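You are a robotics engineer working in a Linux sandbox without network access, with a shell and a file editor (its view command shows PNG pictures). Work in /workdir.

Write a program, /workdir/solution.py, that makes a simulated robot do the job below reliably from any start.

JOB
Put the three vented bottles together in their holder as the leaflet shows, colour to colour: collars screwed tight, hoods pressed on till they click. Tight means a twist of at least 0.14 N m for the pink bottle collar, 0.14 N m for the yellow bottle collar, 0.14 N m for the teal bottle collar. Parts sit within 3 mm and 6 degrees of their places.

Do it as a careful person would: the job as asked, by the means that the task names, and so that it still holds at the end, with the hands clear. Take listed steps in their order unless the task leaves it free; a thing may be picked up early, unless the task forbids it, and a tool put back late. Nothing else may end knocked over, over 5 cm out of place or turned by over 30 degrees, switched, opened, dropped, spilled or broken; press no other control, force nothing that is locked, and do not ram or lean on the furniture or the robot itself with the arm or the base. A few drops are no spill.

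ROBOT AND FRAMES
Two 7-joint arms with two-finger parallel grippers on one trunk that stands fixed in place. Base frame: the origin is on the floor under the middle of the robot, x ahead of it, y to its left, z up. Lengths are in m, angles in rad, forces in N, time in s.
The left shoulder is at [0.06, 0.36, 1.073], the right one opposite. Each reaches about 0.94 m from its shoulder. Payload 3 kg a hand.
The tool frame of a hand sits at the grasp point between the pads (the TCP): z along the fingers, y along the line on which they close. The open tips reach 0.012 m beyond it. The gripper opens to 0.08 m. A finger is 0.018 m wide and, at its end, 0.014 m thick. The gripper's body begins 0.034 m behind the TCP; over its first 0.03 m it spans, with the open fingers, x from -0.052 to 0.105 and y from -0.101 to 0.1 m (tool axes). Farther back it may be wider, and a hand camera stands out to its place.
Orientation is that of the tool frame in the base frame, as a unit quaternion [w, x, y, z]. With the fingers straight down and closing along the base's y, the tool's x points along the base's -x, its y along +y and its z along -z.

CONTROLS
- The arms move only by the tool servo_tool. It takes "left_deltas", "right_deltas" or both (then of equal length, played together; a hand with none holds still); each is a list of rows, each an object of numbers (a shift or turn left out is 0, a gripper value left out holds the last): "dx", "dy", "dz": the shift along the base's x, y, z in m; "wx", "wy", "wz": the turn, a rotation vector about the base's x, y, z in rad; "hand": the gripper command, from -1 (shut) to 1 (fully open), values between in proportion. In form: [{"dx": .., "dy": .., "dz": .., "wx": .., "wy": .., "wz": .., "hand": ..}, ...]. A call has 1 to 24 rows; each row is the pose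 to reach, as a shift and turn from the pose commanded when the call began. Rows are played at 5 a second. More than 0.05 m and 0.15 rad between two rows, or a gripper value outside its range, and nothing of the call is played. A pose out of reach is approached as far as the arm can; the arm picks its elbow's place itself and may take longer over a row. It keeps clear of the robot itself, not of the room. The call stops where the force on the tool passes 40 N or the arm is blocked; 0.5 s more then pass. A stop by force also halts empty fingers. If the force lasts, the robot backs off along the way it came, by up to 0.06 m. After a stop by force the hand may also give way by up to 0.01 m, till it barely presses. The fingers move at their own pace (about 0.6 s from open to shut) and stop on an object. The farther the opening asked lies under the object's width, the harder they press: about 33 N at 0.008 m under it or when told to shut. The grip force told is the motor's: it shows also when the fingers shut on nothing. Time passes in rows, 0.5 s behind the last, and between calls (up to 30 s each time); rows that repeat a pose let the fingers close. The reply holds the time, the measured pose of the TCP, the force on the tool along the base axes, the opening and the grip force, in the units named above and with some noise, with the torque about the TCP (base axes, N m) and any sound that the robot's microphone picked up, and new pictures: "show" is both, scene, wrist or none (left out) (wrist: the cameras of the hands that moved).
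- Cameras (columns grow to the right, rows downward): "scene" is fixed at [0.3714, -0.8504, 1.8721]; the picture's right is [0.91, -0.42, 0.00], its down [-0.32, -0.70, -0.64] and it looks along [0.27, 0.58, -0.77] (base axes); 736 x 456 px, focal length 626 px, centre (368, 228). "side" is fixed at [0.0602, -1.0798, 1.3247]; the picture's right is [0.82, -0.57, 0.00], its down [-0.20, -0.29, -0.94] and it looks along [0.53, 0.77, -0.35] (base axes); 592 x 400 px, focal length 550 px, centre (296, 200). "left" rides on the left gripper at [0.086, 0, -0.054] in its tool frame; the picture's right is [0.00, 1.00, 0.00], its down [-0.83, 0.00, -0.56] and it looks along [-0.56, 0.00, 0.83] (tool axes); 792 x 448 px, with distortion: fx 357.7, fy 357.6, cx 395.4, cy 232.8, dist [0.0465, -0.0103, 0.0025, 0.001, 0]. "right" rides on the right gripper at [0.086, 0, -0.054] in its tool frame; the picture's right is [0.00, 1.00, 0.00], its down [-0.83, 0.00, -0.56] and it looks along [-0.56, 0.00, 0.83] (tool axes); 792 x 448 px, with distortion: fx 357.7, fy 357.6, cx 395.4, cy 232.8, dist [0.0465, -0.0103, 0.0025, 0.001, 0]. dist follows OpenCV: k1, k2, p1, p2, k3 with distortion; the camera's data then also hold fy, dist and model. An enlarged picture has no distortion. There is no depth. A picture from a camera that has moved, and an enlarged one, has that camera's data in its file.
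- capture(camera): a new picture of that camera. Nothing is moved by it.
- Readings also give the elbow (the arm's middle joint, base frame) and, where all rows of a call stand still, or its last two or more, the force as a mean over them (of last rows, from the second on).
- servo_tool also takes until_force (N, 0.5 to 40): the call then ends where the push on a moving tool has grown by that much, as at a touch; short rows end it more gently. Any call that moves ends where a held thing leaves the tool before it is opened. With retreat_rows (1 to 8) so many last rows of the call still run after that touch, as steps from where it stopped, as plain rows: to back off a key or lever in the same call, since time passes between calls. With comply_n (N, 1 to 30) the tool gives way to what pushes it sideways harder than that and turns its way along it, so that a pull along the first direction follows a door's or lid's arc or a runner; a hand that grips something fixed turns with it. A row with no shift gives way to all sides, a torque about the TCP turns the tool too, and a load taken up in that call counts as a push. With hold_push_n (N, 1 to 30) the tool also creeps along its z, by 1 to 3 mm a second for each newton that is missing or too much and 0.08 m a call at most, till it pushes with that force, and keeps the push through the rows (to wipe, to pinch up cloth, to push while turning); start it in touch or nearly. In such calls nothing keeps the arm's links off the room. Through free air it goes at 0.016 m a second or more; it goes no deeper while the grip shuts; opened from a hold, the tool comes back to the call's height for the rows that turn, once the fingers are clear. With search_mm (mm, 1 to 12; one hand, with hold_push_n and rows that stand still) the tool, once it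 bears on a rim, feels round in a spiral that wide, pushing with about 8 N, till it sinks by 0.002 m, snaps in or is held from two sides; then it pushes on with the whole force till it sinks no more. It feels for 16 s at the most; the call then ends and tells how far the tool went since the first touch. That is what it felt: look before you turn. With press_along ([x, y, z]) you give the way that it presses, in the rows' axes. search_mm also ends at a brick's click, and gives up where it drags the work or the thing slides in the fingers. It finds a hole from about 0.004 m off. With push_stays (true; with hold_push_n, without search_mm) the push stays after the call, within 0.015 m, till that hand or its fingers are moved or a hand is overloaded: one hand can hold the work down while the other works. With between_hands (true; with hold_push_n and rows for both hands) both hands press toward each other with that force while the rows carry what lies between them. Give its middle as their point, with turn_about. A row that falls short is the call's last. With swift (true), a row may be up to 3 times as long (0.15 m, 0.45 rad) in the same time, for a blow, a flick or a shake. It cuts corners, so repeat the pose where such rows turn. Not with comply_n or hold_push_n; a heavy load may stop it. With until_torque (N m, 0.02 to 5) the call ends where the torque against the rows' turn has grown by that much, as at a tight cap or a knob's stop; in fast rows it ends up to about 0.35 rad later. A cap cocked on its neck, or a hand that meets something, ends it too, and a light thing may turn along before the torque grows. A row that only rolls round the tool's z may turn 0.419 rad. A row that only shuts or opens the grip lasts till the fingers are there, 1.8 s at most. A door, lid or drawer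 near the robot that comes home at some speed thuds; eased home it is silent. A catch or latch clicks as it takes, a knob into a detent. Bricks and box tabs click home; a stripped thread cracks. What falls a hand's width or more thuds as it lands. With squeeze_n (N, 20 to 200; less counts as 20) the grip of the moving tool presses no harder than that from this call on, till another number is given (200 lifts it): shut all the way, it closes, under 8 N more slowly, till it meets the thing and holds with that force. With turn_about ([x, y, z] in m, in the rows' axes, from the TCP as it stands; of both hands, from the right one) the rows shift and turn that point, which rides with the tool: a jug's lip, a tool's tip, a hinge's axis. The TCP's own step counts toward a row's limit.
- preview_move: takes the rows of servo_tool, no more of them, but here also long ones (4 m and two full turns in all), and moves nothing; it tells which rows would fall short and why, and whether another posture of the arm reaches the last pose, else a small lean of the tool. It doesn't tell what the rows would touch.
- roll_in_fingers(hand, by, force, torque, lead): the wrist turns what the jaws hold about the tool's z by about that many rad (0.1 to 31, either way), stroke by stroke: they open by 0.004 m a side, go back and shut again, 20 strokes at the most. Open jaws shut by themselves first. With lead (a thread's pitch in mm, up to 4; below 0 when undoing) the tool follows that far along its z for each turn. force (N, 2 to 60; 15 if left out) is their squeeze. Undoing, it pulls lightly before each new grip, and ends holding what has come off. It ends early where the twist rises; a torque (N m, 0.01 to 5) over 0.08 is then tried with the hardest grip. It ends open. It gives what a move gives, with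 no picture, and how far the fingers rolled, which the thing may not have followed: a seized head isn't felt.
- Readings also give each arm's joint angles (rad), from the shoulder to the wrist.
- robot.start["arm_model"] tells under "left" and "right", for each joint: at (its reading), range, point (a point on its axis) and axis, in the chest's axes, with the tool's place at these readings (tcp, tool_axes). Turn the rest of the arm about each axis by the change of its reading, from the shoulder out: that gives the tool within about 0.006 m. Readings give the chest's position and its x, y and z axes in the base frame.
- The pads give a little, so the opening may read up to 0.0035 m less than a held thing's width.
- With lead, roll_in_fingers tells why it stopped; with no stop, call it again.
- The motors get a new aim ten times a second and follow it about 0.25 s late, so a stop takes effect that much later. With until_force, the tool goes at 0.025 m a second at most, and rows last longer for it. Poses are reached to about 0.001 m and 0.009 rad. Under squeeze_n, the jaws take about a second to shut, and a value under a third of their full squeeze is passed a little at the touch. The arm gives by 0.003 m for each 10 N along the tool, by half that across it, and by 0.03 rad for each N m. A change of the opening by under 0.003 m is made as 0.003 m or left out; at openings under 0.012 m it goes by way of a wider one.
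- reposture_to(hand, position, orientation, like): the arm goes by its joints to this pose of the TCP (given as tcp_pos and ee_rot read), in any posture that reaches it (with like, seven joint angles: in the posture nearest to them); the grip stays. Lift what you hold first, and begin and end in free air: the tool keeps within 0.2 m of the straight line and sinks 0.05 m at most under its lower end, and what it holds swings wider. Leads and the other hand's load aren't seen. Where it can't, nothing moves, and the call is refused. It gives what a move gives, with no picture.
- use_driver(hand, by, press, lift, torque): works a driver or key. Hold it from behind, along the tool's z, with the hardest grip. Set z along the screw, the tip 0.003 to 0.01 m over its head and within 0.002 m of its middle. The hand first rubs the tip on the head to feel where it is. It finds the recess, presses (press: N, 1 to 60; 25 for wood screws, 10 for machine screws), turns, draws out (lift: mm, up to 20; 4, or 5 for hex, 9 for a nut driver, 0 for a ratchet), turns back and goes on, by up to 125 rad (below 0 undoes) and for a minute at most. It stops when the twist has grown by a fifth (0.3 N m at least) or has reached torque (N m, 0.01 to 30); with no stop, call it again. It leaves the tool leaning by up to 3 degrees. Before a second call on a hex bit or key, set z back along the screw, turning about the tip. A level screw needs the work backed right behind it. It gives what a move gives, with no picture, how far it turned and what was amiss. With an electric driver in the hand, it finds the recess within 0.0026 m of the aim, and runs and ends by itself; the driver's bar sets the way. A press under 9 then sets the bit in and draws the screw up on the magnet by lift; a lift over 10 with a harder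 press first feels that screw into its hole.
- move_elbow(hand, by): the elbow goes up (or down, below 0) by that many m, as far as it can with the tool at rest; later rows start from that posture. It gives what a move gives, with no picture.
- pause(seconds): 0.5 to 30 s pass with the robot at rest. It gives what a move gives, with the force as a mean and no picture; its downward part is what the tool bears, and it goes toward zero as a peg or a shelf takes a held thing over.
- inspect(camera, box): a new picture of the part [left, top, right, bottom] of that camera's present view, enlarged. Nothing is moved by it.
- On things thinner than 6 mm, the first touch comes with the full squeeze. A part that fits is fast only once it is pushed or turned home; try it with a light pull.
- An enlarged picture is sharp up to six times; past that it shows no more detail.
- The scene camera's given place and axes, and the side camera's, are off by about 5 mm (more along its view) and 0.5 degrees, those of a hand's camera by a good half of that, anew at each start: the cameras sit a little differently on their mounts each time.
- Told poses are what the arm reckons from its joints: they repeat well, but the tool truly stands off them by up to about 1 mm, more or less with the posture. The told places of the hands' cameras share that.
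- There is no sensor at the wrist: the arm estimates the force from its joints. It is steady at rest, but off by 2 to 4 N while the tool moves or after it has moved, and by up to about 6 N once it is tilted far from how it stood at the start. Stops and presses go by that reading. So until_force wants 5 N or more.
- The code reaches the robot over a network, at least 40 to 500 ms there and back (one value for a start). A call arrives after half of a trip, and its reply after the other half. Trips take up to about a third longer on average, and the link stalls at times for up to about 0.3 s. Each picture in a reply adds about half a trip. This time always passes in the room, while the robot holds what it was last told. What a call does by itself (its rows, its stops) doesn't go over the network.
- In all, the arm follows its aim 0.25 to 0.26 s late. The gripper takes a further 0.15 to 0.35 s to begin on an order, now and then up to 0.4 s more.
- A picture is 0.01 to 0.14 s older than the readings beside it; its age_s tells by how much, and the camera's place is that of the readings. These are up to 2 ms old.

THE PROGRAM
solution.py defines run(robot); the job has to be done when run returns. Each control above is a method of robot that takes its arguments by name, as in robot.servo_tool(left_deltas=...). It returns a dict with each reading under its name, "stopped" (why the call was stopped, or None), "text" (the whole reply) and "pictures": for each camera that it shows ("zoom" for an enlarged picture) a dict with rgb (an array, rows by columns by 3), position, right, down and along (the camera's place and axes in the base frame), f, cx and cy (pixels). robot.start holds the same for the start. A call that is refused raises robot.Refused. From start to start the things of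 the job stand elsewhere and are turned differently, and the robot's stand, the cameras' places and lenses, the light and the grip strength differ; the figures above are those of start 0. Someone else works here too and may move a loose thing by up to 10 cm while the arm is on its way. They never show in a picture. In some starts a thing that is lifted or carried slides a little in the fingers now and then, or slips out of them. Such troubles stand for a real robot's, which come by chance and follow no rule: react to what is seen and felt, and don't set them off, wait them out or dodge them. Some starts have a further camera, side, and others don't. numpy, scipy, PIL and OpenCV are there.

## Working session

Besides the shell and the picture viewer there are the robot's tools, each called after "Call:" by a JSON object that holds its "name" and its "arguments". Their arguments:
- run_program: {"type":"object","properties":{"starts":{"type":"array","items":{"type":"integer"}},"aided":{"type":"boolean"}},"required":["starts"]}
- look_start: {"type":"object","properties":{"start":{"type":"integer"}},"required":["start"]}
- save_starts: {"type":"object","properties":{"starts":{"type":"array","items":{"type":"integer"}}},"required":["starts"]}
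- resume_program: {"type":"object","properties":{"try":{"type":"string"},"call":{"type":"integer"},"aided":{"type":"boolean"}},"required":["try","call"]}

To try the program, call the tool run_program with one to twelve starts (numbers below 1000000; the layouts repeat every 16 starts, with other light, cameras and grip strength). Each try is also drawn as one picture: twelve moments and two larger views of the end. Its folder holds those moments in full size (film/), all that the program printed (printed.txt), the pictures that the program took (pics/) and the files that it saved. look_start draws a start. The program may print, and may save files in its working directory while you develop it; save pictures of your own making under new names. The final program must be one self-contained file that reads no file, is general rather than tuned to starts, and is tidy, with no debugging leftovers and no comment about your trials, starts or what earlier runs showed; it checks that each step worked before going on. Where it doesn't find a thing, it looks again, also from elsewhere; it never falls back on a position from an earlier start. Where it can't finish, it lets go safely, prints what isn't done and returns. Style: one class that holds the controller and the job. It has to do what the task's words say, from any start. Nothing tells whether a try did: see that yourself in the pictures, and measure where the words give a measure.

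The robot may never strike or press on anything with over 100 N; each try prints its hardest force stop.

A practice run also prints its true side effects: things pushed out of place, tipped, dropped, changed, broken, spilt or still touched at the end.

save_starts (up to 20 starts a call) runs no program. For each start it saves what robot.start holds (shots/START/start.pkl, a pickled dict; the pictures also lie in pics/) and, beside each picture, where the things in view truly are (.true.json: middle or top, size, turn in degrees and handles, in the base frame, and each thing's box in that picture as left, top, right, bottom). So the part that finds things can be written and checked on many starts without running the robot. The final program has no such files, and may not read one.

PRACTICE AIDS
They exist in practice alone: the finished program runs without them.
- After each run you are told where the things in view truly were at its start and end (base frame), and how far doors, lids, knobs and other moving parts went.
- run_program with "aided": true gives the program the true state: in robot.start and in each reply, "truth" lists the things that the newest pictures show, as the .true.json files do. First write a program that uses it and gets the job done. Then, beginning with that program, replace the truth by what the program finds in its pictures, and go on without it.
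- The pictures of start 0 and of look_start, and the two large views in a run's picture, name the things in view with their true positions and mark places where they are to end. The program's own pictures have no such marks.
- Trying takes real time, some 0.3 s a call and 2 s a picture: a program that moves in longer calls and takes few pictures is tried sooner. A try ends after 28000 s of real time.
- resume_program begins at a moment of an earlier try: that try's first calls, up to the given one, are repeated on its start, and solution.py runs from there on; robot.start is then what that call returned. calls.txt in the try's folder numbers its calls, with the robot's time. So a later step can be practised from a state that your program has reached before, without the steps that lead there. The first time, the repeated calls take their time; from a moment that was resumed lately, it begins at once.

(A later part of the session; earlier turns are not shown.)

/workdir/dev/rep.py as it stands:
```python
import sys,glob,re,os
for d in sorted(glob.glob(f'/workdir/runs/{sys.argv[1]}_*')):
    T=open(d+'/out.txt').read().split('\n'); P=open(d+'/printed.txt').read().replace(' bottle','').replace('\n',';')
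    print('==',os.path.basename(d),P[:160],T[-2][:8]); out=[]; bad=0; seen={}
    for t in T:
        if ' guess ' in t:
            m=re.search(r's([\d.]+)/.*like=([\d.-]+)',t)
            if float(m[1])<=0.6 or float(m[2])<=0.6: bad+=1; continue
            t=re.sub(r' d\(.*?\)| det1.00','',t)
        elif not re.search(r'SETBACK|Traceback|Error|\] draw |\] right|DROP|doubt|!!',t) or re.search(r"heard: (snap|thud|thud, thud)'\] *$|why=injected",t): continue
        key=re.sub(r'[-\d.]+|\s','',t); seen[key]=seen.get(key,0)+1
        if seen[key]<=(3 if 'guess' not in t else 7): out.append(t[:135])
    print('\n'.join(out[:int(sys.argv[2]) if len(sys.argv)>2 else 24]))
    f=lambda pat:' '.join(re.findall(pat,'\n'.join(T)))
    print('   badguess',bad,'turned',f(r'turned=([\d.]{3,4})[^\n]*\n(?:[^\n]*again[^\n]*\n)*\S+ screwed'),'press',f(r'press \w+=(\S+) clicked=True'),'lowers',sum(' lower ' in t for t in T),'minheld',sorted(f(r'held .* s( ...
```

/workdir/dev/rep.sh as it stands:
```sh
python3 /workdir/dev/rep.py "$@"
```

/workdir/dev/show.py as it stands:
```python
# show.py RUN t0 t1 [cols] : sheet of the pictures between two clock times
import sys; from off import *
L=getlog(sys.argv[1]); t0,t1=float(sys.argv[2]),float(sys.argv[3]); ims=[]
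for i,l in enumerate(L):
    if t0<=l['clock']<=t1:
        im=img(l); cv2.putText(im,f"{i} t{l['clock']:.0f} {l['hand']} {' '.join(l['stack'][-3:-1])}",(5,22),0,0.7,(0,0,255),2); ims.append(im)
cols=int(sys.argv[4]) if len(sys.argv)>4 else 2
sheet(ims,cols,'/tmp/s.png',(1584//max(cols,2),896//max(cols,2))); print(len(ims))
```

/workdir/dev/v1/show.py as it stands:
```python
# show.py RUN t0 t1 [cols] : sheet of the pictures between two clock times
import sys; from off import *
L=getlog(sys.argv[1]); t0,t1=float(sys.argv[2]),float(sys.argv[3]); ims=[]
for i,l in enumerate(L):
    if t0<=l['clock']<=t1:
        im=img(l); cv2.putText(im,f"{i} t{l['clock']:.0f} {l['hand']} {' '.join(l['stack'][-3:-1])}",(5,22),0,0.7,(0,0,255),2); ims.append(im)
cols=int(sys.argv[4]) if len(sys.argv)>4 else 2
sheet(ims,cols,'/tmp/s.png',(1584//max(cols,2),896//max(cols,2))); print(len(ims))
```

Call:
{"name": "run_program", "arguments": {"starts": [48,49,50,51,52,53], "aided": true}}

```text
start 48: the program ran to its end; ended at 1152 s after 762 calls; force stops 0; side effects: none; picture: runs/035_start48/film.png
truly, at the start (base frame, m): bamboo bottle holder middle [0.782, 0.043, 0.758], turned -90.0 degrees; pink vented bottle middle [0.752, 0.283, 0.787], turned -90.0 degrees; blue vent tube middle [0.677, -0.192, 0.78], turned -87.0 degrees; latex teat middle [0.682, -0.267, 0.761], turned -87.0 degrees; yellow vented bottle middle [0.837, 0.283, 0.787], turned -90.0 degrees; blue vent tube middle [0.762, -0.187, 0.78], turned -87.0 degrees; latex teat middle [0.767, -0.262, 0.761], turned -87.0 degrees; teal vented bottle middle [0.667, 0.283, 0.787], turned -90.0 degrees; blue vent tube middle [0.847, -0.182, 0.78], turned -87.0 degrees; latex teat middle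 [0.851, -0.257, 0.761], turned -87.0 degrees; pink bottle collar middle [0.856, -0.335, 0.755], turned -132.0 degrees; pink bottle hood middle [0.837, 0.376, 0.762], turned -135.0 degrees; yellow bottle collar middle [0.686, -0.345, 0.755], turned -132.0 degrees; yellow bottle hood middle [0.752, 0.376, 0.762], turned -135.0 degrees; teal bottle collar middle [0.771, -0.34, 0.755], turned -132.0 degrees; teal bottle hood middle [0.667, 0.376, 0.762], turned -135.0 degrees
truly, at the end (base frame, m): bamboo bottle holder middle [0.783, 0.043, 0.758], turned -90.0 degrees; pink vented bottle middle [0.794, 0.133, 0.791], turned -109.0 degrees; blue vent tube middle [0.794, -0.047, 0.816], turned -92.0 degrees; latex teat middle [0.794, 0.042, 0.853], turned -121.0 degrees; yellow vented bottle middle [0.794, 0.042, 0.791], turned 168.0 degrees; blue vent tube middle [0.794, 0.132, 0.816], turned 23.0 degrees; teal vented bottle middle [0.794, -0.047, 0.791], turned -119.0 degrees; blue vent tube middle [0.794, 0.042, 0.816], turned -169.0 degrees; pink bottle collar middle [0.794, 0.133, 0.836], turned -20.0 degrees; pink bottle hood middle [0.794, 0.133, 0.859], turned -177.0 degrees; yellow bottle collar middle [0.794, 0.042, 0.836], turned 41.0 degrees; yellow bottle hood middle [0.794, 0.042, 0.859], turned -91.0 degrees; teal bottle collar middle [0.794, -0.047, 0.836], turned 96.0 degrees; teal bottle hood middle [0.794, -0.047, 0.859], turned -114.0 degrees
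pink bottle: done
yellow bottle: done
teal bottle: done

start 49: the program ran to its end; ended at 1202 s after 603 calls; force stops 0; side effects: wj vent1 on the floor; picture: runs/035_start49/film.png
truly, at the start (base frame, m): bamboo bottle holder middle [0.782, 0.113, 0.758], turned -90.0 degrees; pink vented bottle middle [0.752, 0.353, 0.787], turned -90.0 degrees; blue vent tube middle [0.667, -0.112, 0.78], turned -90.0 degrees; latex teat middle [0.667, -0.187, 0.761], turned -90.0 degrees; yellow vented bottle middle [0.837, 0.353, 0.787], turned -90.0 degrees; blue vent tube middle [0.752, -0.112, 0.78], turned -90.0 degrees; latex teat middle [0.752, -0.187, 0.761], turned -90.0 degrees; teal vented bottle middle [0.667, 0.353, 0.787], turned -90.0 degrees; blue vent tube middle [0.837, -0.112, 0.78], turned -90.0 degrees; latex teat middle [0.837, -0.187, 0.761], turned -90.0 degrees; pink bottle collar middle [0.837, -0.265, 0.755], turned -135.0 degrees; pink bottle hood middle [0.837, 0.446, 0.762], turned -135.0 degrees; yellow bottle collar middle [0.667, -0.265, 0.755], turned -135.0 degrees; yellow bottle hood middle [0.752, 0.446, 0.762], turned -135.0 degrees; teal bottle collar middle [0.752, -0.265, 0.755], turned -135.0 degrees; teal bottle hood middle [0.667, 0.446, 0.762], turned -135.0 degrees
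truly, at the end (base frame, m): bamboo bottle holder middle [0.782, 0.113, 0.758], turned -90.0 degrees; pink vented bottle middle [0.794, 0.203, 0.791], turned -90.0 degrees; blue vent tube middle [0.794, 0.113, 0.816], turned -100.0 degrees; latex teat middle [0.794, 0.113, 0.853], turned -57.0 degrees; yellow vented bottle middle [0.794, 0.113, 0.791], turned 2.0 degrees; blue vent tube middle [0.199, -0.017, 0.059], turned -116.0 degrees; latex teat middle [0.752, -0.187, 0.761], turned -90.0 degrees; teal vented bottle middle [0.794, 0.023, 0.791], turned -73.0 degrees; blue vent tube middle [0.794, 0.023, 0.816], turned -83.0 degrees; latex teat middle [0.793, 0.023, 0.853], turned -91.0 degrees; pink bottle collar middle [0.837, -0.265, 0.755], turned -135.0 degrees; pink bottle hood middle [0.837, 0.446, 0.762], turned -135.0 degrees; yellow bottle collar middle [0.794, 0.113, 0.836], turned 100.0 degrees; yellow bottle hood middle [0.794, 0.113, 0.859], turned -98.0 degrees; teal bottle collar middle [0.794, 0.023, 0.836], turned 3.0 degrees; teal bottle hood middle [0.794, 0.023, 0.86], turned -93.0 degrees
pink bottle: not done: vent, teat, collar, hood
yellow bottle: done
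teal bottle: done

start 50: the program ran to its end; ended at 1815 s after 867 calls; force stops 0; side effects: none; picture: runs/035_start50/film.png
truly, at the start (base frame, m): bamboo bottle holder middle [0.746, 0.085, 0.758], turned -94.0 degrees; pink vented bottle middle [0.716, 0.318, 0.787], turned -90.0 degrees; blue vent tube middle [0.631, -0.148, 0.78], turned -90.0 degrees; latex teat middle [0.631, -0.223, 0.761], turned -90.0 degrees; yellow vented bottle middle [0.801, 0.318, 0.787], turned -90.0 degrees; blue vent tube middle [0.716, -0.148, 0.78], turned -90.0 degrees; latex teat middle [0.716, -0.223, 0.761], turned -90.0 degrees; teal vented bottle middle [0.631, 0.318, 0.787], turned -90.0 degrees; blue vent tube middle [0.801, -0.148, 0.78], turned -90.0 degrees; latex teat middle [0.801, -0.223, 0.761], turned -90.0 degrees; pink bottle collar middle [0.801, -0.301, 0.755], turned -135.0 degrees; pink bottle hood middle [0.801, 0.411, 0.762], turned -135.0 degrees; yellow bottle collar middle [0.631, -0.301, 0.755], turned -135.0 degrees; yellow bottle hood middle [0.716, 0.411, 0.762], turned -135.0 degrees; teal bottle collar middle [0.716, -0.301, 0.755], turned -135.0 degrees; teal bottle hood middle [0.631, 0.411, 0.762], turned -135.0 degrees
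truly, at the end (base frame, m): bamboo bottle holder middle [0.748, 0.085, 0.758], turned -94.0 degrees; pink vented bottle middle [0.765, 0.174, 0.791], turned -107.0 degrees; blue vent tube middle [0.765, 0.174, 0.816], turned -102.0 degrees; latex teat middle [0.764, 0.175, 0.853], turned -84.0 degrees; yellow vented bottle middle [0.759, 0.084, 0.791], turned -117.0 degrees; blue vent tube middle [0.758, 0.085, 0.816], turned 116.0 degrees; latex teat middle [0.758, 0.085, 0.853], turned -145.0 degrees; teal vented bottle middle [0.753, -0.006, 0.791], turned -114.0 degrees; blue vent tube middle [0.754, -0.006, 0.816], turned -114.0 degrees; latex teat middle [0.754, -0.006, 0.853], turned -123.0 degrees; pink bottle collar middle [0.765, 0.174, 0.836], turned -61.0 degrees; pink bottle hood middle [0.765, 0.174, 0.859], turned -91.0 degrees; yellow bottle collar middle [0.759, 0.084, 0.836], turned -44.0 degrees; yellow bottle hood middle [0.759, 0.084, 0.859], turned -92.0 degrees; teal bottle collar middle [0.753, -0.006, 0.836], turned -43.0 degrees; teal bottle hood middle [0.676, 0.336, 0.762], turned -142.0 degrees
pink bottle: done
yellow bottle: done
teal bottle: not done: hood

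start 51: the program ran to its end; ended at 1214 s after 614 calls; force stops 0; side effects: none; picture: runs/035_start51/film.png
truly, at the start (base frame, m): bamboo bottle holder middle [0.711, 0.113, 0.758], turned -90.0 degrees; pink vented bottle middle [0.681, 0.353, 0.787], turned -90.0 degrees; blue vent tube middle [0.596, -0.112, 0.78], turned -90.0 degrees; latex teat middle [0.596, -0.187, 0.761], turned -90.0 degrees; yellow vented bottle middle [0.766, 0.353, 0.787], turned -90.0 degrees; blue vent tube middle [0.681, -0.112, 0.78], turned -90.0 degrees; latex teat middle [0.681, -0.187, 0.761], turned -90.0 degrees; teal vented bottle middle [0.596, 0.353, 0.787], turned -90.0 degrees; blue vent tube middle [0.766, -0.112, 0.78], turned -90.0 degrees; latex teat middle [0.766, -0.187, 0.761], turned -90.0 degrees; pink bottle collar middle [0.766, -0.265, 0.755], turned -135.0 degrees; pink bottle hood middle [0.766, 0.446, 0.762], turned -135.0 degrees; yellow bottle collar middle [0.596, -0.265, 0.755], turned -135.0 degrees; yellow bottle hood middle [0.681, 0.446, 0.762], turned -135.0 degrees; teal bottle collar middle [0.681, -0.265, 0.755], turned -135.0 degrees; teal bottle hood middle [0.596, 0.446, 0.762], turned -135.0 degrees
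truly, at the end (base frame, m): bamboo bottle holder middle [0.712, 0.113, 0.758], turned -90.0 degrees; pink vented bottle middle [0.723, 0.203, 0.791], turned -112.0 degrees; blue vent tube middle [0.723, 0.203, 0.816], turned -113.0 degrees; latex teat middle [0.723, 0.204, 0.853], turned -127.0 degrees; yellow vented bottle middle [0.864, 0.277, 0.765], turned -28.0 degrees; blue vent tube middle [0.681, -0.112, 0.78], turned -90.0 degrees; latex teat middle [0.681, -0.187, 0.761], turned -90.0 degrees; teal vented bottle middle [0.723, 0.023, 0.791], turned -155.0 degrees; blue vent tube middle [0.723, 0.022, 0.816], turned -145.0 degrees; latex teat middle [0.723, 0.022, 0.853], turned -133.0 degrees; pink bottle collar middle [0.723, 0.203, 0.836], turned -26.0 degrees; pink bottle hood middle [0.723, 0.203, 0.859], turned -180.0 degrees; yellow bottle collar middle [0.596, -0.265, 0.755], turned -135.0 degrees; yellow bottle hood middle [0.681, 0.446, 0.762], turned -135.0 degrees; teal bottle collar middle [0.723, 0.023, 0.836], turned 39.0 degrees; teal bottle hood middle [0.723, 0.023, 0.859], turned 150.0 degrees
pink bottle: done
yellow bottle: not done: bottle, vent, teat, collar, hood
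teal bottle: done

start 52: the program ran to its end; ended at 1750 s after 943 calls; force stops 0; side effects: none; picture: runs/035_start52/film.png
truly, at the start (base frame, m): bamboo bottle holder middle [0.782, 0.113, 0.758], turned -90.0 degrees; pink vented bottle middle [0.752, 0.353, 0.787], turned -90.0 degrees; blue vent tube middle [0.667, -0.112, 0.78], turned -90.0 degrees; latex teat middle [0.667, -0.187, 0.761], turned -90.0 degrees; yellow vented bottle middle [0.837, 0.353, 0.787], turned -90.0 degrees; blue vent tube middle [0.752, -0.112, 0.78], turned -90.0 degrees; latex teat middle [0.752, -0.187, 0.761], turned -90.0 degrees; teal vented bottle middle [0.667, 0.353, 0.787], turned -90.0 degrees; blue vent tube middle [0.837, -0.112, 0.78], turned -90.0 degrees; latex teat middle [0.837, -0.187, 0.761], turned -90.0 degrees; pink bottle collar middle [0.837, -0.265, 0.755], turned -135.0 degrees; pink bottle hood middle [0.837, 0.446, 0.762], turned -135.0 degrees; yellow bottle collar middle [0.667, -0.265, 0.755], turned -135.0 degrees; yellow bottle hood middle [0.752, 0.446, 0.762], turned -135.0 degrees; teal bottle collar middle [0.752, -0.265, 0.755], turned -135.0 degrees; teal bottle hood middle [0.667, 0.446, 0.762], turned -135.0 degrees
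truly, at the end (base frame, m): bamboo bottle holder middle [0.783, 0.113, 0.758], turned -90.0 degrees; pink vented bottle middle [0.795, 0.203, 0.791], turned -103.0 degrees; blue vent tube middle [0.794, 0.113, 0.816], turned -112.0 degrees; latex teat middle [0.794, 0.023, 0.853], turned 56.0 degrees; yellow vented bottle middle [0.794, 0.113, 0.791], turned -112.0 degrees; blue vent tube middle [0.795, 0.203, 0.816], turned -79.0 degrees; latex teat middle [0.795, 0.203, 0.853], turned -110.0 degrees; teal vented bottle middle [0.794, 0.023, 0.791], turned -99.0 degrees; blue vent tube middle [0.794, 0.023, 0.816], turned 125.0 degrees; latex teat middle [0.794, 0.113, 0.853], turned -125.0 degrees; pink bottle collar middle [0.795, 0.203, 0.836], turned -11.0 degrees; pink bottle hood middle [0.795, 0.203, 0.859], turned -177.0 degrees; yellow bottle collar middle [0.794, 0.113, 0.836], turned -18.0 degrees; yellow bottle hood middle [0.794, 0.113, 0.859], turned -126.0 degrees; teal bottle collar middle [0.794, 0.023, 0.836], turned -87.0 degrees; teal bottle hood middle [0.794, 0.023, 0.859], turned -93.0 degrees
pink bottle: done
yellow bottle: done
teal bottle: done

start 53: the program ran to its end; ended at 1997 s after 926 calls; force stops 0; side effects: none; picture: runs/035_start53/film.png
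truly, at the start (base frame, m): bamboo bottle holder middle [0.57, 0.042, 0.758], turned -90.0 degrees; pink vented bottle middle [0.54, 0.282, 0.787], turned -90.0 degrees; blue vent tube middle [0.455, -0.183, 0.78], turned -90.0 degrees; latex teat middle [0.455, -0.258, 0.761], turned -90.0 degrees; yellow vented bottle middle [0.625, 0.282, 0.787], turned -90.0 degrees; blue vent tube middle [0.54, -0.183, 0.78], turned -90.0 degrees; latex teat middle [0.54, -0.258, 0.761], turned -90.0 degrees; teal vented bottle middle [0.455, 0.282, 0.787], turned -90.0 degrees; blue vent tube middle [0.625, -0.183, 0.78], turned -90.0 degrees; latex teat middle [0.625, -0.258, 0.761], turned -90.0 degrees; pink bottle collar middle [0.625, -0.336, 0.755], turned -135.0 degrees; pink bottle hood middle [0.625, 0.375, 0.762], turned -135.0 degrees; yellow bottle collar middle [0.455, -0.336, 0.755], turned -135.0 degrees; yellow bottle hood middle [0.54, 0.375, 0.762], turned -135.0 degrees; teal bottle collar middle [0.54, -0.336, 0.755], turned -135.0 degrees; teal bottle hood middle [0.455, 0.375, 0.762], turned -135.0 degrees
truly, at the end (base frame, m): bamboo bottle holder middle [0.569, 0.043, 0.758], turned -90.0 degrees; pink vented bottle middle [0.582, 0.132, 0.791], turned -93.0 degrees; blue vent tube middle [0.581, 0.043, 0.816], turned -94.0 degrees; latex teat middle [0.582, 0.134, 0.853], turned -95.0 degrees; yellow vented bottle middle [0.581, 0.043, 0.791], turned -173.0 degrees; blue vent tube middle [0.582, 0.133, 0.816], turned -106.0 degrees; latex teat middle [0.58, -0.048, 0.853], turned 145.0 degrees; teal vented bottle middle [0.581, -0.048, 0.791], turned 149.0 degrees; blue vent tube middle [0.58, -0.048, 0.816], turned 148.0 degrees; latex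 teat middle [0.714, -0.106, 0.751], turned 22.0 degrees; pink bottle collar middle [0.625, -0.336, 0.755], turned -135.0 degrees; pink bottle hood middle [0.625, 0.377, 0.762], turned -135.0 degrees; yellow bottle collar middle [0.455, -0.336, 0.755], turned -135.0 degrees; yellow bottle hood middle [0.54, 0.375, 0.762], turned -135.0 degrees; teal bottle collar middle [0.581, -0.048, 0.836], turned -143.0 degrees; teal bottle hood middle [0.581, -0.048, 0.859], turned -105.0 degrees
pink bottle: not done: collar, hood
yellow bottle: not done: teat, collar, hood
teal bottle: done
```

```bash
cd /workdir/dev; ls ../runs | tail -8; ./rep.sh 035 30
```

```text
033_start41
034_start41
035_start48
035_start49
035_start50
035_start51
035_start52
035_start53
== 035_start48 pink: done;yellow: done;teal: done; cpu 127.
[124] DROP teal bottle s-0.19 [0.664 0.283 0.906]
[132] guess lean0.000 s0.74/1.00 err(-0.7 0.8 0.0) tt0 at=[0.6653 0.2828 0.744 ] like=1.3415
[177] DROP None vent s0.37 [ 0.774 -0.135  0.935]
[185] guess lean1.268 s0.84/0.96 err(1.6 1.2 -0.4) tt71 at=[ 0.7971 -0.1117  0.7576] like=0.8192
[228] right None vent right c24.0 yaw1.64 tilt0.09 h-0.018 d0.004 -> 90 yaw3.55 tilt-0.22 z0.764
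[248] !! right [0.7823, -0.1219, 0.7577] 0.0343 [] stopped in row 1 (right hand): the held thing left the tool; the commanded pose is n
[251] !! right [0.7821, -0.1219, 0.7577] 0.0301 [] stopped in row 1 (right hand): the held thing left the tool; the commanded pose is n
[278] guess lean1.227 s0.97/1.00 err(-1.2 1.5 -1.2) tt71 at=[0.6764 0.0049 0.7576] like=0.9671
[317] SETBACK why=it is not where it was
[332] guess lean0.000 s0.98/1.00 err(1.1 0.7 0.0) tt0 at=[ 0.7721 -0.2793  0.744 ] like=0.9835
[336] SETBACK why=it is not where it was
[356] guess lean0.000 s0.99/1.00 err(1.3 0.5 0.0) tt0 at=[ 0.8573 -0.2735  0.744 ] like=0.9906
[410] SETBACK why=it is not where it was
[429] guess lean0.000 s0.90/1.00 err(1.5 -0.2 0.0) tt0 at=[ 0.6875 -0.2852  0.744 ] like=0.9037
[446] DROP None teat s0.79 [ 0.773 -0.099  0.935]
[460] guess lean2.068 s0.81/0.58 err(1.6 -0.6 -4.6) tt100 at=[ 0.7864 -0.1822  0.7645] like=0.6171
[484] draw None teat right c8.5 yaw1.76 tilt-0.17 h0.023 d0.013 (-1.5 22.2 12.0)
[525] right None teat right c5.6 yaw1.65 tilt0.35 h0.012 d0.004 -> 40 yaw3.55 tilt-0.97 z0.764
[534] SETBACK why=stopped in row 5 (right hand): the force on the tool changed by as much as was asked; the 
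[548] right None teat right c7.8 yaw1.65 tilt0.00 h0.031 d0.010 -> 40 yaw3.55 tilt-1.31 z0.784
[548] SETBACK why=it is out of reach that way
[548] right None teat right c8.0 yaw1.65 tilt0.00 h0.031 d0.010 -> 40 yaw3.15 tilt-1.31 z0.784
[778] DROP yellow collar s-0.31 [ 0.697 -0.355  0.851]
[1058] DROP pink hood s-0.51 [0.836 0.375 0.798]
   badguess 0 turned 9.61 11.2 9.87 press 23 23 30 lowers 17 minheld ['0.56', '0.73']
== 035_start49 pink: not done: vent, teat, collar, hood;yellow: done;teal: done; cpu 57.8
[134] DROP yellow bottle s0.78 [0.802 0.165 0.935]
[144] guess lean1.560 s0.91/1.00 err(-1.0 -0.2 0.1) tt89 at=[0.8096 0.1226 0.8006] like=1.5137
[174] right yellow bottle left c13.6 yaw-1.33 tilt0.00 h0.020 d0.004 -> 89 yaw-3.80 tilt0.00 z0.769
[188] !! left [0.813, 0.1036, 0.8046] 0.0508 [] stopped in row 1 (left hand): the held thing left the tool; the commanded pose is now t
[216] guess lean1.577 s0.97/1.00 err(-0.8 0.0 -1.0) tt90 at=[0.6971 0.0019 0.7643] like=1.5667
[216] right yellow bottle right c1.4 yaw2.52 tilt-0.79 h0.058 d0.004 -> 0 yaw0.38 tilt0.79 z0.801
[269] guess lean0.000 s0.79/1.00 err(-0.7 -1.1 0.0) tt0 at=[0.6563 0.0319 0.74  ] like=1.3905
[398] DROP None vent s0.48 [0.77  0.038 0.935]
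[708] DROP None teat s-0.57 [ 0.666 -0.188  0.798]
[737] guess lean0.000 s0.99/1.00 err(0.5 -0.1 0.0) tt0 at=[ 0.6675 -0.1881  0.744 ] like=0.9919
[999] DROP yellow collar s0.49 [0.724 0.072 0.935]
[1010] guess lean0.000 s1.00/1.00 err(-0.7 -0.4 -0.2) tt0 at=[0.6913 0.0846 0.74  ] like=1.39
   badguess 0 turned 9.32 9.41 press 23 23 lowers 12 minheld ['0.61', '0.65']
== 035_start50 pink: done;yellow: done;teal: not done: hood; cpu 342.
[98] DROP yellow bottle s0.78 [0.768 0.136 0.935]
[108] guess lean0.000 s0.78/1.00 err(-0.7 0.8 0.0) tt0 at=[0.7683 0.1358 0.776 ] like=1.3766
[265] DROP None vent s0.20 [ 0.723 -0.102  0.935]
[276] guess lean1.494 s0.86/0.68 err(0.4 0.0 -0.2) tt86 at=[ 0.724  -0.086   0.7591] like=0.7041
[276] draw None vent right c5.8 yaw1.60 tilt0.00 h-0.018 d0.010 (-0.0 13.1 7.2)
[304] guess lean1.524 s0.88/0.86 err(0.5 0.8 -0.8) tt87 at=[ 0.727  -0.0723  0.759 ] like=0.8142
[304] draw None vent right c5.2 yaw1.60 tilt-0.09 h-0.030 d0.007 (-0.0 8.1 12.0)
[334] guess lean1.541 s0.86/0.91 err(-0.2 -0.3 0.3) tt88 at=[ 0.722  -0.0663  0.7599] like=0.8159
[334] right None vent right c14.1 yaw1.62 tilt0.17 h-0.018 d0.004 -> 90 yaw3.59 tilt0.14 z0.764
[382] guess lean1.251 s0.95/1.00 err(-0.6 1.4 -1.6) tt72 at=[0.6132 0.0161 0.7568] like=0.9545
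[505] DROP None teat s0.14 [ 0.653 -0.164  0.935]
[530] guess lean0.012 s0.69/1.00 err(0.2 -0.6 -0.4) tt0 at=[ 0.6531 -0.1655  0.7976] like=0.686
[847] DROP pink collar s0.22 [ 0.793 -0.195  0.935]
[860] guess lean3.123 s0.94/1.00 err(0.2 -0.1 -1.4) tt180 at=[ 0.7931 -0.2083  0.7644] like=1.3271
[860] right pink collar right c14.6 yaw1.56 tilt0.17 h0.005 d0.004 -> 178 yaw0.59 tilt0.17 z0.760
[902] right pink collar right c16.5 yaw1.04 tilt0.44 h0.009 d0.010 -> 87 yaw3.39 tilt-1.15 z0.775
[982] right pink collar left c16.5 yaw0.25 tilt0.44 h0.009 d0.010 -> 87 yaw-3.46 tilt-1.15 z0.775
[1053] right pink collar left c17.2 yaw0.25 tilt0.44 h0.005 d0.007 -> 87 yaw-3.26 tilt-1.13 z0.773
[1091] !! left [0.6581, -0.0033, 0.7634] 0.0498 [] stopped in row 1 (left hand): the held thing left the tool; the commanded pose is no
[1091] SETBACK why=stopped in row 1 (left hand): the held thing left the tool; the commanded pose is now the 
[1114] guess lean3.065 s0.94/1.00  at=[ 0.5768 -0.0034  0.7584] like=1.3284
[1114] right pink collar right c15.9 yaw1.30 tilt0.44 h0.005 d0.007 -> 87 yaw3.19 tilt-1.11 z0.772
[1191] right pink collar left c2.1 yaw0.03 tilt-0.44 h0.009 d0.004 -> 40 yaw-0.06 tilt0.45 z0.767
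[1423] DROP teal hood s-0.14 [0.629 0.41  0.898]
[1432] right teal hood left c12.5 yaw0.93 tilt-0.70 h0.009 d0.004 -> 122 yaw-3.86 tilt0.13 z0.774
[1450] SETBACK why=it is not where it was
[1461] right teal hood left c12.5 yaw0.75 tilt-0.70 h0.009 d0.004 -> 122 yaw-3.86 tilt0.12 z0.774
[1478] SETBACK why=it is not where it was
[1496] right teal hood left c12.5 yaw0.76 tilt-0.79 h0.009 d0.004 -> 122 yaw-3.86 tilt0.08 z0.774
[1514] SETBACK why=it is not where it was
   badguess 0 turned 10.0 10.5 9.79 press 23 23 lowers 14 minheld ['0.64', '0.65']
== 035_start51 pink: done;yellow: not done:, vent, teat, collar, hood;teal: done; cpu 60.0
[166] DROP yellow bottle s0.50 [0.745 0.232 0.935]
[350] guess lean1.579 s0.89/1.00 err(0.2 -0.1 0.1) tt90 at=[0.8435 0.2392 0.7655] like=1.3742
[350] SETBACK why=no hand gets at it
[442] DROP None vent s-0.35 [ 0.597 -0.112  0.871]
[458] guess lean0.000 s0.66/1.00 err(0.0 -0.7 0.0) tt0 at=[ 0.596  -0.1127  0.797 ] like=0.6638
[560] DROP None teat s0.55 [0.666 0.028 0.935]
[578] guess lean0.000 s0.93/1.00 err(-0.2 -0.2 0.0) tt0 at=[0.6648 0.0278 0.776 ] like=0.927
[640] SETBACK why=it did not stay as it was put
[660] guess lean0.359 s0.93/1.00 err(-0.3 -0.2 1.3) tt21 at=[0.7206 0.0239 0.8433] like=0.9264
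[660] right None teat right c0.5 yaw-0.15 tilt0.26 h0.031 d0.004 -> 0 yaw0.04 tilt-0.10 z0.775
[712] guess lean0.000 s0.98/1.00 err(0.0 0.6 0.0) tt0 at=[0.586  0.0326 0.74  ] like=0.9758
[968] DROP pink collar s0.34 [0.633 0.09  0.935]
[978] guess lean0.000 s0.95/1.00 err(0.4 0.4 -0.2) tt0 at=[0.6324 0.0914 0.74  ] like=1.3361
[1162] DROP teal hood s0.28 [0.632 0.327 0.935]
[1173] guess lean0.000 s0.92/1.00 err(0.1 0.1 0.0) tt0 at=[0.6321 0.3271 0.744 ] like=0.9184
   badguess 0 turned 10.6 9.79 press 30 23 lowers 12 minheld ['0.57', '0.74']
== 035_start52 pink: done;yellow: done;teal: done; cpu 168.
[157] DROP teal bottle s0.40 [0.716 0.223 0.935]
[171] guess lean1.577 s0.92/1.00 err(0.2 0.4 -1.1) tt90 at=[0.6411 0.2235 0.7651] like=1.5236
[171] right teal bottle left c1.3 yaw0.00 tilt0.52 h0.058 d0.004 -> 0 yaw-3.60 tilt-1.05 z0.800
[221] guess lean0.000 s0.80/1.00 err(0.0 0.3 0.0) tt0 at=[0.659  0.0343 0.74  ] like=1.4027
[270] DROP None vent s-0.35 [ 0.667 -0.112  0.872]
[287] guess lean0.000 s1.00/1.00 err(-0.4 0.4 0.0) tt0 at=[ 0.6666 -0.1116  0.797 ] like=1.0
[394] SETBACK why=it is not where it was
[439] guess lean0.000 s0.95/0.57 err(-0.8 0.1 0.0) tt0 at=[ 0.7072 -0.1199  0.744 ] like=0.7184
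[463] DROP None teat s0.27 [ 0.824 -0.13   0.935]
[511] guess lean0.047 s0.70/1.00 err(-0.5 -0.6 0.2) tt0 at=[ 0.8244 -0.1298  0.7982] like=0.7034
[511] SETBACK why=it is out of reach that way
[511] SETBACK why=it is out of reach that way
[511] SETBACK why=it is out of reach that way
[553] SETBACK why=it is not where it was
[566] guess lean0.009 s0.74/1.00 err(-0.5 0.3 -0.5) tt0 at=[ 0.8246 -0.1295  0.7975] like=0.7377
[575] SETBACK why=it is not where it was
[588] guess lean0.021 s0.81/1.00 err(-0.4 -0.2 -0.2) tt0 at=[ 0.8248 -0.1298  0.7978] like=0.8099
[716] draw None teat right c5.8 yaw-1.57 tilt-0.96 h0.018 d0.007 (-0.0 -27.6 1.2)
[748] !! right [0.7072, -0.1257, 0.7662] 0.0289 [] stopped in row 1 (right hand): the held thing left the tool; the commanded pose is n
[750] !! right [0.7072, -0.1257, 0.7662] 0.0207 [] stopped in row 1 (right hand): the held thing left the tool; the commanded pose is n
[774] draw None teat right c1.7 yaw-1.57 tilt-0.70 h0.031 d0.004 (-0.1 -19.6 2.0)
[1105] DROP yellow collar s0.00 [ 0.665 -0.266  0.935]
[1151] SETBACK why=it does not go down
[1170] doubt kind=teat colour=None
[1189] right None teat left c0.9 yaw0.15 tilt0.79 h0.031 d0.004 -> 0 yaw0.11 tilt-0.18 z0.775
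[1254] SETBACK why=it did not stay as it was put
[1273] right None teat left c0.4 yaw0.29 tilt0.00 h0.031 d0.004 -> 0 yaw-0.09 tilt0.25 z0.775
[1630] DROP yellow hood s0.26 [0.762 0.362 0.935]
   badguess 7 turned 12.1 9.78 9.68 press 30 23 30 lowers 23 minheld ['0.57', '0.59']
== 035_start53 pink: not done: collar, hood;yellow: not done: teat, collar, hood;teal: done; cpu 451.
[92] DROP teal bottle s0.55 [0.524 0.099 0.935]
[102] guess lean0.012 s0.63/1.00 err(-1.2 0.6 0.1) tt0 at=[0.5223 0.0995 0.7761] like=1.231
[152] SETBACK why=it is not where it was
[163] guess lean0.000 s0.72/1.00 err(-1.3 -0.0 0.0) tt0 at=[0.5757 0.33   0.744 ] like=1.3098
[179] !! left [0.5797, 0.156, 0.9349] 0.0 [] stopped in row 8 (left hand): the held thing left the tool; the commanded pose is now the 
[179] SETBACK why=stopped in row 8 (left hand): the held thing left the tool; the commanded pose is now the 
[188] guess lean1.579 s0.81/1.00 err(-0.9 0.5 -1.4) tt90 at=[0.5932 0.2694 0.7689] like=1.3843
[188] right yellow bottle left c1.8 yaw-2.00 tilt0.09 h0.058 d0.004 -> 0 yaw-3.85 tilt-1.49 z0.798
[188] SETBACK why=it is out of reach that way
[188] right yellow bottle left c2.0 yaw-2.00 tilt0.09 h0.058 d0.004 -> 0 yaw-3.45 tilt-1.49 z0.798
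[234] guess lean0.000 s0.80/1.00 err(-0.6 1.5 0.0) tt0 at=[0.4424 0.0015 0.74  ] like=1.3959
[309] DROP None vent s0.32 [ 0.553 -0.081  0.935]
[323] guess lean0.014 s0.96/1.00 err(-1.5 -1.0 0.5) tt0 at=[ 0.5516 -0.0818  0.8245] like=0.9562
[425] DROP None teat s0.64 [ 0.596 -0.067  0.935]
[1912] SETBACK why=it is out of reach that way
[1916] SETBACK why=it is out of reach that way
[1940] SETBACK why=it is not where it was
[1952] guess lean0.000 s0.92/1.00 err(-3.4 0.9 -0.2) tt0 at=[ 0.6216 -0.3351  0.744 ] like=1.3067
   badguess 166 turned 11.6 press 23 lowers 10 minheld ['0.83', '0.84']
```

```bash
cd /workdir/runs; grep -v " guess " 035_start53/out.txt | awk -F'[][]' '$2>=420' | cut -c1-190 | tail -42; echo; grep -v "again" 035_start50/out.txt | awk -F'[][]' '$2>=1420' | cut -c1-190 | head -14; cd ../dev; python3 show.py 035_start50 1425 1480 4
```

```text
[1916] SETBACK why=it is out of reach that way
[1916] plan pink collar [ 0.624 -0.336  0.744] lean0.00 c4.6 right -> pink pick 2.24 0.09 put 2.36 0.09
[1916] SETBACK why=it is out of reach that way
[1916] plan pink collar [ 0.624 -0.336  0.744] lean0.00 c4.7 right -> pink pick 2.24 0.09 put 2.76 0.09
[1916] SETBACK why=it is out of reach that way
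[1916] plan pink collar [ 0.624 -0.336  0.744] lean0.00 c4.8 right -> pink pick 2.24 0.09 put 3.16 0.09
[1916] SETBACK why=it is out of reach that way
[1916] plan pink collar [ 0.624 -0.336  0.744] lean0.00 c4.9 right -> pink pick 2.24 0.09 put 3.56 0.09
[1916] SETBACK why=it is out of reach that way
[1916] plan pink collar [ 0.624 -0.336  0.744] lean0.00 c5.0 right -> pink pick 2.24 0.09 put 3.96 0.09
[1916] SETBACK why=it is out of reach that way
[1916] plan pink collar [ 0.624 -0.336  0.744] lean0.00 c5.3 right -> pink pick 2.24 0.35 put 0.16 0.35
[1916] SETBACK why=it is out of reach that way
[1916] plan pink collar [ 0.624 -0.336  0.744] lean0.00 c5.3 right -> pink pick 2.24 0.35 put -0.24 0.35
[1916] SETBACK why=it is out of reach that way
[1916] plan pink collar [ 0.624 -0.336  0.744] lean0.00 c5.4 right -> pink pick 2.24 0.35 put 0.56 0.35
[1916] SETBACK why=it is out of reach that way
[1916] plan pink collar [ 0.624 -0.336  0.744] lean0.00 c5.5 right -> pink pick 2.24 0.35 put 0.96 0.35
[1940] SETBACK why=it is not where it was
[1952] plan pink collar [ 0.622 -0.335  0.744] lean0.00 c2.5 right -> pink pick 0.94 0.00 put -0.84 0.00
[1952] SETBACK why=it is out of reach that way
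[1952] plan pink collar [ 0.622 -0.335  0.744] lean0.00 c3.0 right -> pink pick -0.96 -0.17 put 0.16 -0.17
[1952] SETBACK why=it is out of reach that way
[1952] plan pink collar [ 0.622 -0.335  0.744] lean0.00 c3.0 right -> pink pick -0.96 -0.17 put -0.24 -0.17
[1952] SETBACK why=it is out of reach that way
[1952] plan pink collar [ 0.622 -0.335  0.744] lean0.00 c3.1 right -> pink pick -0.96 -0.17 put 0.56 -0.17
[1952] SETBACK why=it is out of reach that way
[1952] plan pink collar [ 0.622 -0.335  0.744] lean0.00 c3.2 right -> pink pick -0.96 -0.17 put 0.96 -0.17
[1952] SETBACK why=it is out of reach that way
[1952] plan pink collar [ 0.622 -0.335  0.744] lean0.00 c3.3 right -> pink pick -0.96 -0.17 put 1.36 -0.17
[1952] SETBACK why=it is out of reach that way
[1952] plan pink collar [ 0.622 -0.335  0.744] lean0.00 c3.4 right -> pink pick -0.96 -0.17 put 1.76 -0.17
[1952] SETBACK why=it is out of reach that way
[1952] plan teal hood [0.453 0.375 0.744] lean0.00 c0.1 left -> teal pick -0.46 0.00 put 0.03 0.00
[1973] pick d(0.1 0.9 -0.0) lean0.000 det0.97 s0.93/0.38 err(-1.2 1.3 -0.0) tt0 F[0.5, -0.7, -0.9] z0.7618 o0.0478 g19.7 
[1979] held d(0.0 -0.1 0.5) lean0.010 det0.97 s0.88/0.39 err(-0.4 0.6 -0.3) tt0
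[1983] lower short=-0.0008 F[0.2, -0.7, 0.1] z0.86 o0.0494 g22.8 TOUCH
[1985] press push=9 clicked=False F[-0.4, 1.0, 7.5] z0.8598 o0.0491 g35.5 
[1987] press push=16 clicked=False F[-1.9, 2.3, 15.3] z0.8595 o0.0491 g34.7 
[1988] !! left [0.5811, -0.048, 0.8585] 0.0491 ['heard: snap'] 
[1988] press push=23 clicked=True F[-3.4, 4.9, 21.5] z0.8585 o0.0491 g35.3 
[1992] seated d(0.1 -0.1 -1.4) lean0.038 det1.00 s0.94/1.00 err(-1.7 1.0 0.1) tt0

[1423] DROP teal hood s-0.14 [0.629 0.41  0.898]
[1423] SETBACK why=injected
[1432] guess d(-7.8 1.6 30.9) lean2.954 det1.00 s0.74/1.00 err(-0.6 1.8 -4.7) tt180 at=[0.6734 0.3351 0.7749] like=0.9081
[1432] plan teal hood [0.673 0.335 0.775] lean2.95 c1000.0
[1432] right teal hood left c12.5 yaw0.93 tilt-0.70 h0.009 d0.004 -> 122 yaw-3.86 tilt0.13 z0.774
[1450] SETBACK why=it is not where it was
[1461] guess d(-6.7 -0.8 30.1) lean2.946 det1.00 s0.82/1.00 err(-0.4 2.3 -5.6) tt180 at=[0.6731 0.336  0.7741] like=0.9932
[1461] plan teal hood [0.673 0.336 0.774] lean2.95 c1000.0
[1461] right teal hood left c12.5 yaw0.75 tilt-0.70 h0.009 d0.004 -> 122 yaw-3.86 tilt0.12 z0.774
[1478] SETBACK why=it is not where it was
[1483] regroup
[1496] guess d(-5.7 -0.1 29.7) lean2.991 det1.00 s0.81/1.00 err(0.1 2.5 -6.1) tt180 at=[0.6742 0.3366 0.7737] like=1.0031
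[1496] plan teal hood [0.674 0.337 0.774] lean2.99 c1000.0
[1496] right teal hood left c12.5 yaw0.76 tilt-0.79 h0.009 d0.004 -> 122 yaw-3.86 tilt0.08 z0.774
6
```

View /tmp/s.png

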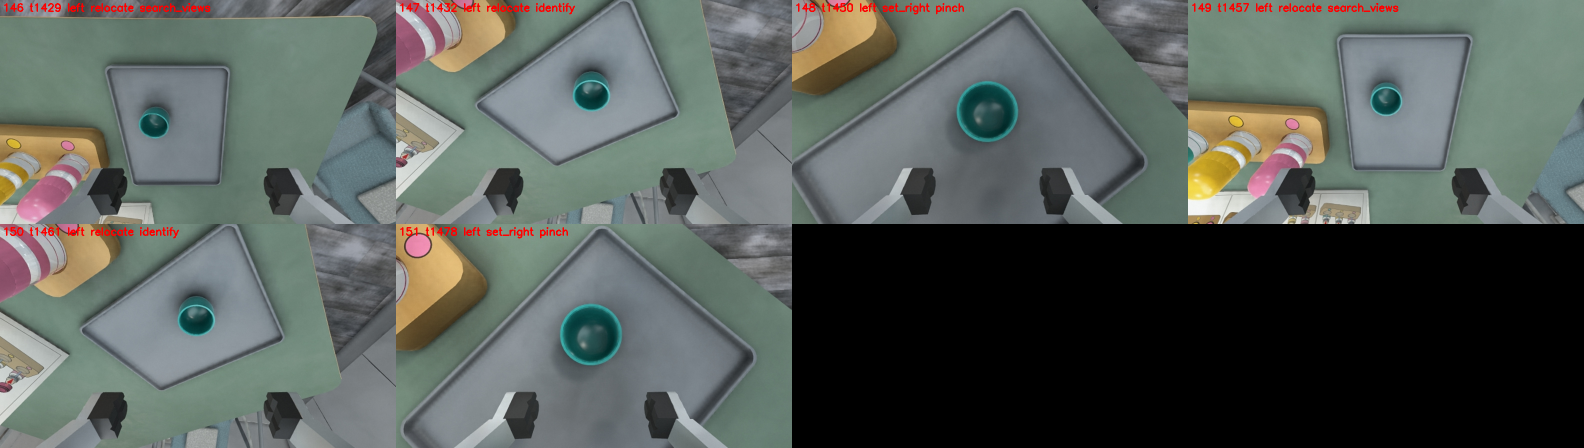

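```bash
cd /workdir/runs; grep -v " guess " 035_start53/out.txt | grep -n -E "preview|regroup|REFUSED|plan pink collar|again" | cut -c1-250 | sed -n '1,16p'; grep -B8 -m1 "plan pink collar" 035_start53/out.txt | cut -c1-160; cd ../dev; python3 show.py 035_start51 168 355 5
```

```text
25:[0] preview left hand would fall short: row 11, 12 (row 11: joint 5 at its end (1 is at the shoulder); short by 0.028 m and 0.367 rad; another posture of the arm reaches the last pos
65:[675] regroup
66:[1146] regroup
67:[1190] regroup
81:[1845] again miss=[-0.0026  0.0012 -0.0028]
85:[1886] again miss=[-0.0008  0.0009 -0.008 ]
90:[1912] plan pink collar [ 0.624 -0.336  0.744] lean0.00 c4.0 right -> pink pick 2.24 0.09 put -0.04 0.09
91:[0] preview right hand would fall short: row 9, 10 (row 9: joint 1 at its end (1 is at the shoulder); short by 0.053 m and 0.244 rad; another posture of the arm reaches the last pose
93:[1916] plan pink collar [ 0.624 -0.336  0.744] lean0.00 c4.1 right -> pink pick 2.24 0.09 put 0.36 0.09
94:[0] preview right hand would fall short: row 8, 9 (row 8: joint 1 at its end (1 is at the shoulder); short by 0.049 m and 0.192 rad; another posture of the arm reaches the last pose)
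96:[1916] plan pink collar [ 0.624 -0.336  0.744] lean0.00 c4.1 right -> pink pick 2.24 0.09 put -0.44 0.09
97:[0] preview right hand would fall short: row 9, 10 (row 9: joint 1 at its end (1 is at the shoulder); short by 0.059 m and 0.332 rad; another posture of the arm reaches the last pose
99:[1916] plan pink collar [ 0.624 -0.336  0.744] lean0.00 c4.2 right -> pink pick 2.24 0.09 put 0.76 0.09
100:[0] preview right hand would fall short: row 7, 8 (row 7: joint 1 at its end (1 is at the shoulder); short by 0.045 m and 0.14 rad; another posture of the arm reaches the last pose)
102:[1916] plan pink collar [ 0.624 -0.336  0.744] lean0.00 c4.3 right -> pink pick 2.24 0.09 put 1.16 0.09
103:[0] preview right hand would fall short: row 7, 8 (row 7: joint 1 at its end (1 is at the shoulder); short by 0.044 m and 0.105 rad; another posture of the arm reaches the last pose)
[1855] stroke turned=7.7107 stops=0 F[1.6, -1.6, 5.6] z0.8421 o0.0502 g36.0 
[1873] stroke turned=9.7621 stops=1 F[3.8, -0.5, 3.0] z0.8397 o0.0497 g35.7 TORQUE
[1879] stroke turned=10.2722 stops=0 F[-0.3, -1.4, 14.7] z0.8395 o0.0497 g35.8 
[1886] again miss=[-0.0008  0.0009 -0.008 ]
[1895] stroke turned=10.7019 stops=1 F[2.6, -0.7, 0.2] z0.8443 o0.0494 g36.0 TORQUE
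[1903] stroke turned=11.6384 stops=1 F[2.1, -1.4, 3.2] z0.8442 o0.0494 g35.7 TORQUE
[1908] stroke turned=11.6786 stops=2 F[1.5, -2.8, 1.7] z0.8443 o0.0494 g35.7 TORQUE
[1912] screwed d(0.4 0.1 -1.2) lean0.004 det1.00 s0.90/1.00 err(-2.7 -0.4 -1.4) tt0
[1912] plan pink collar [ 0.624 -0.336  0.744] lean0.00 c4.0 right -> pink pick 2.24 0.09 put -0.04 0.09
36
```

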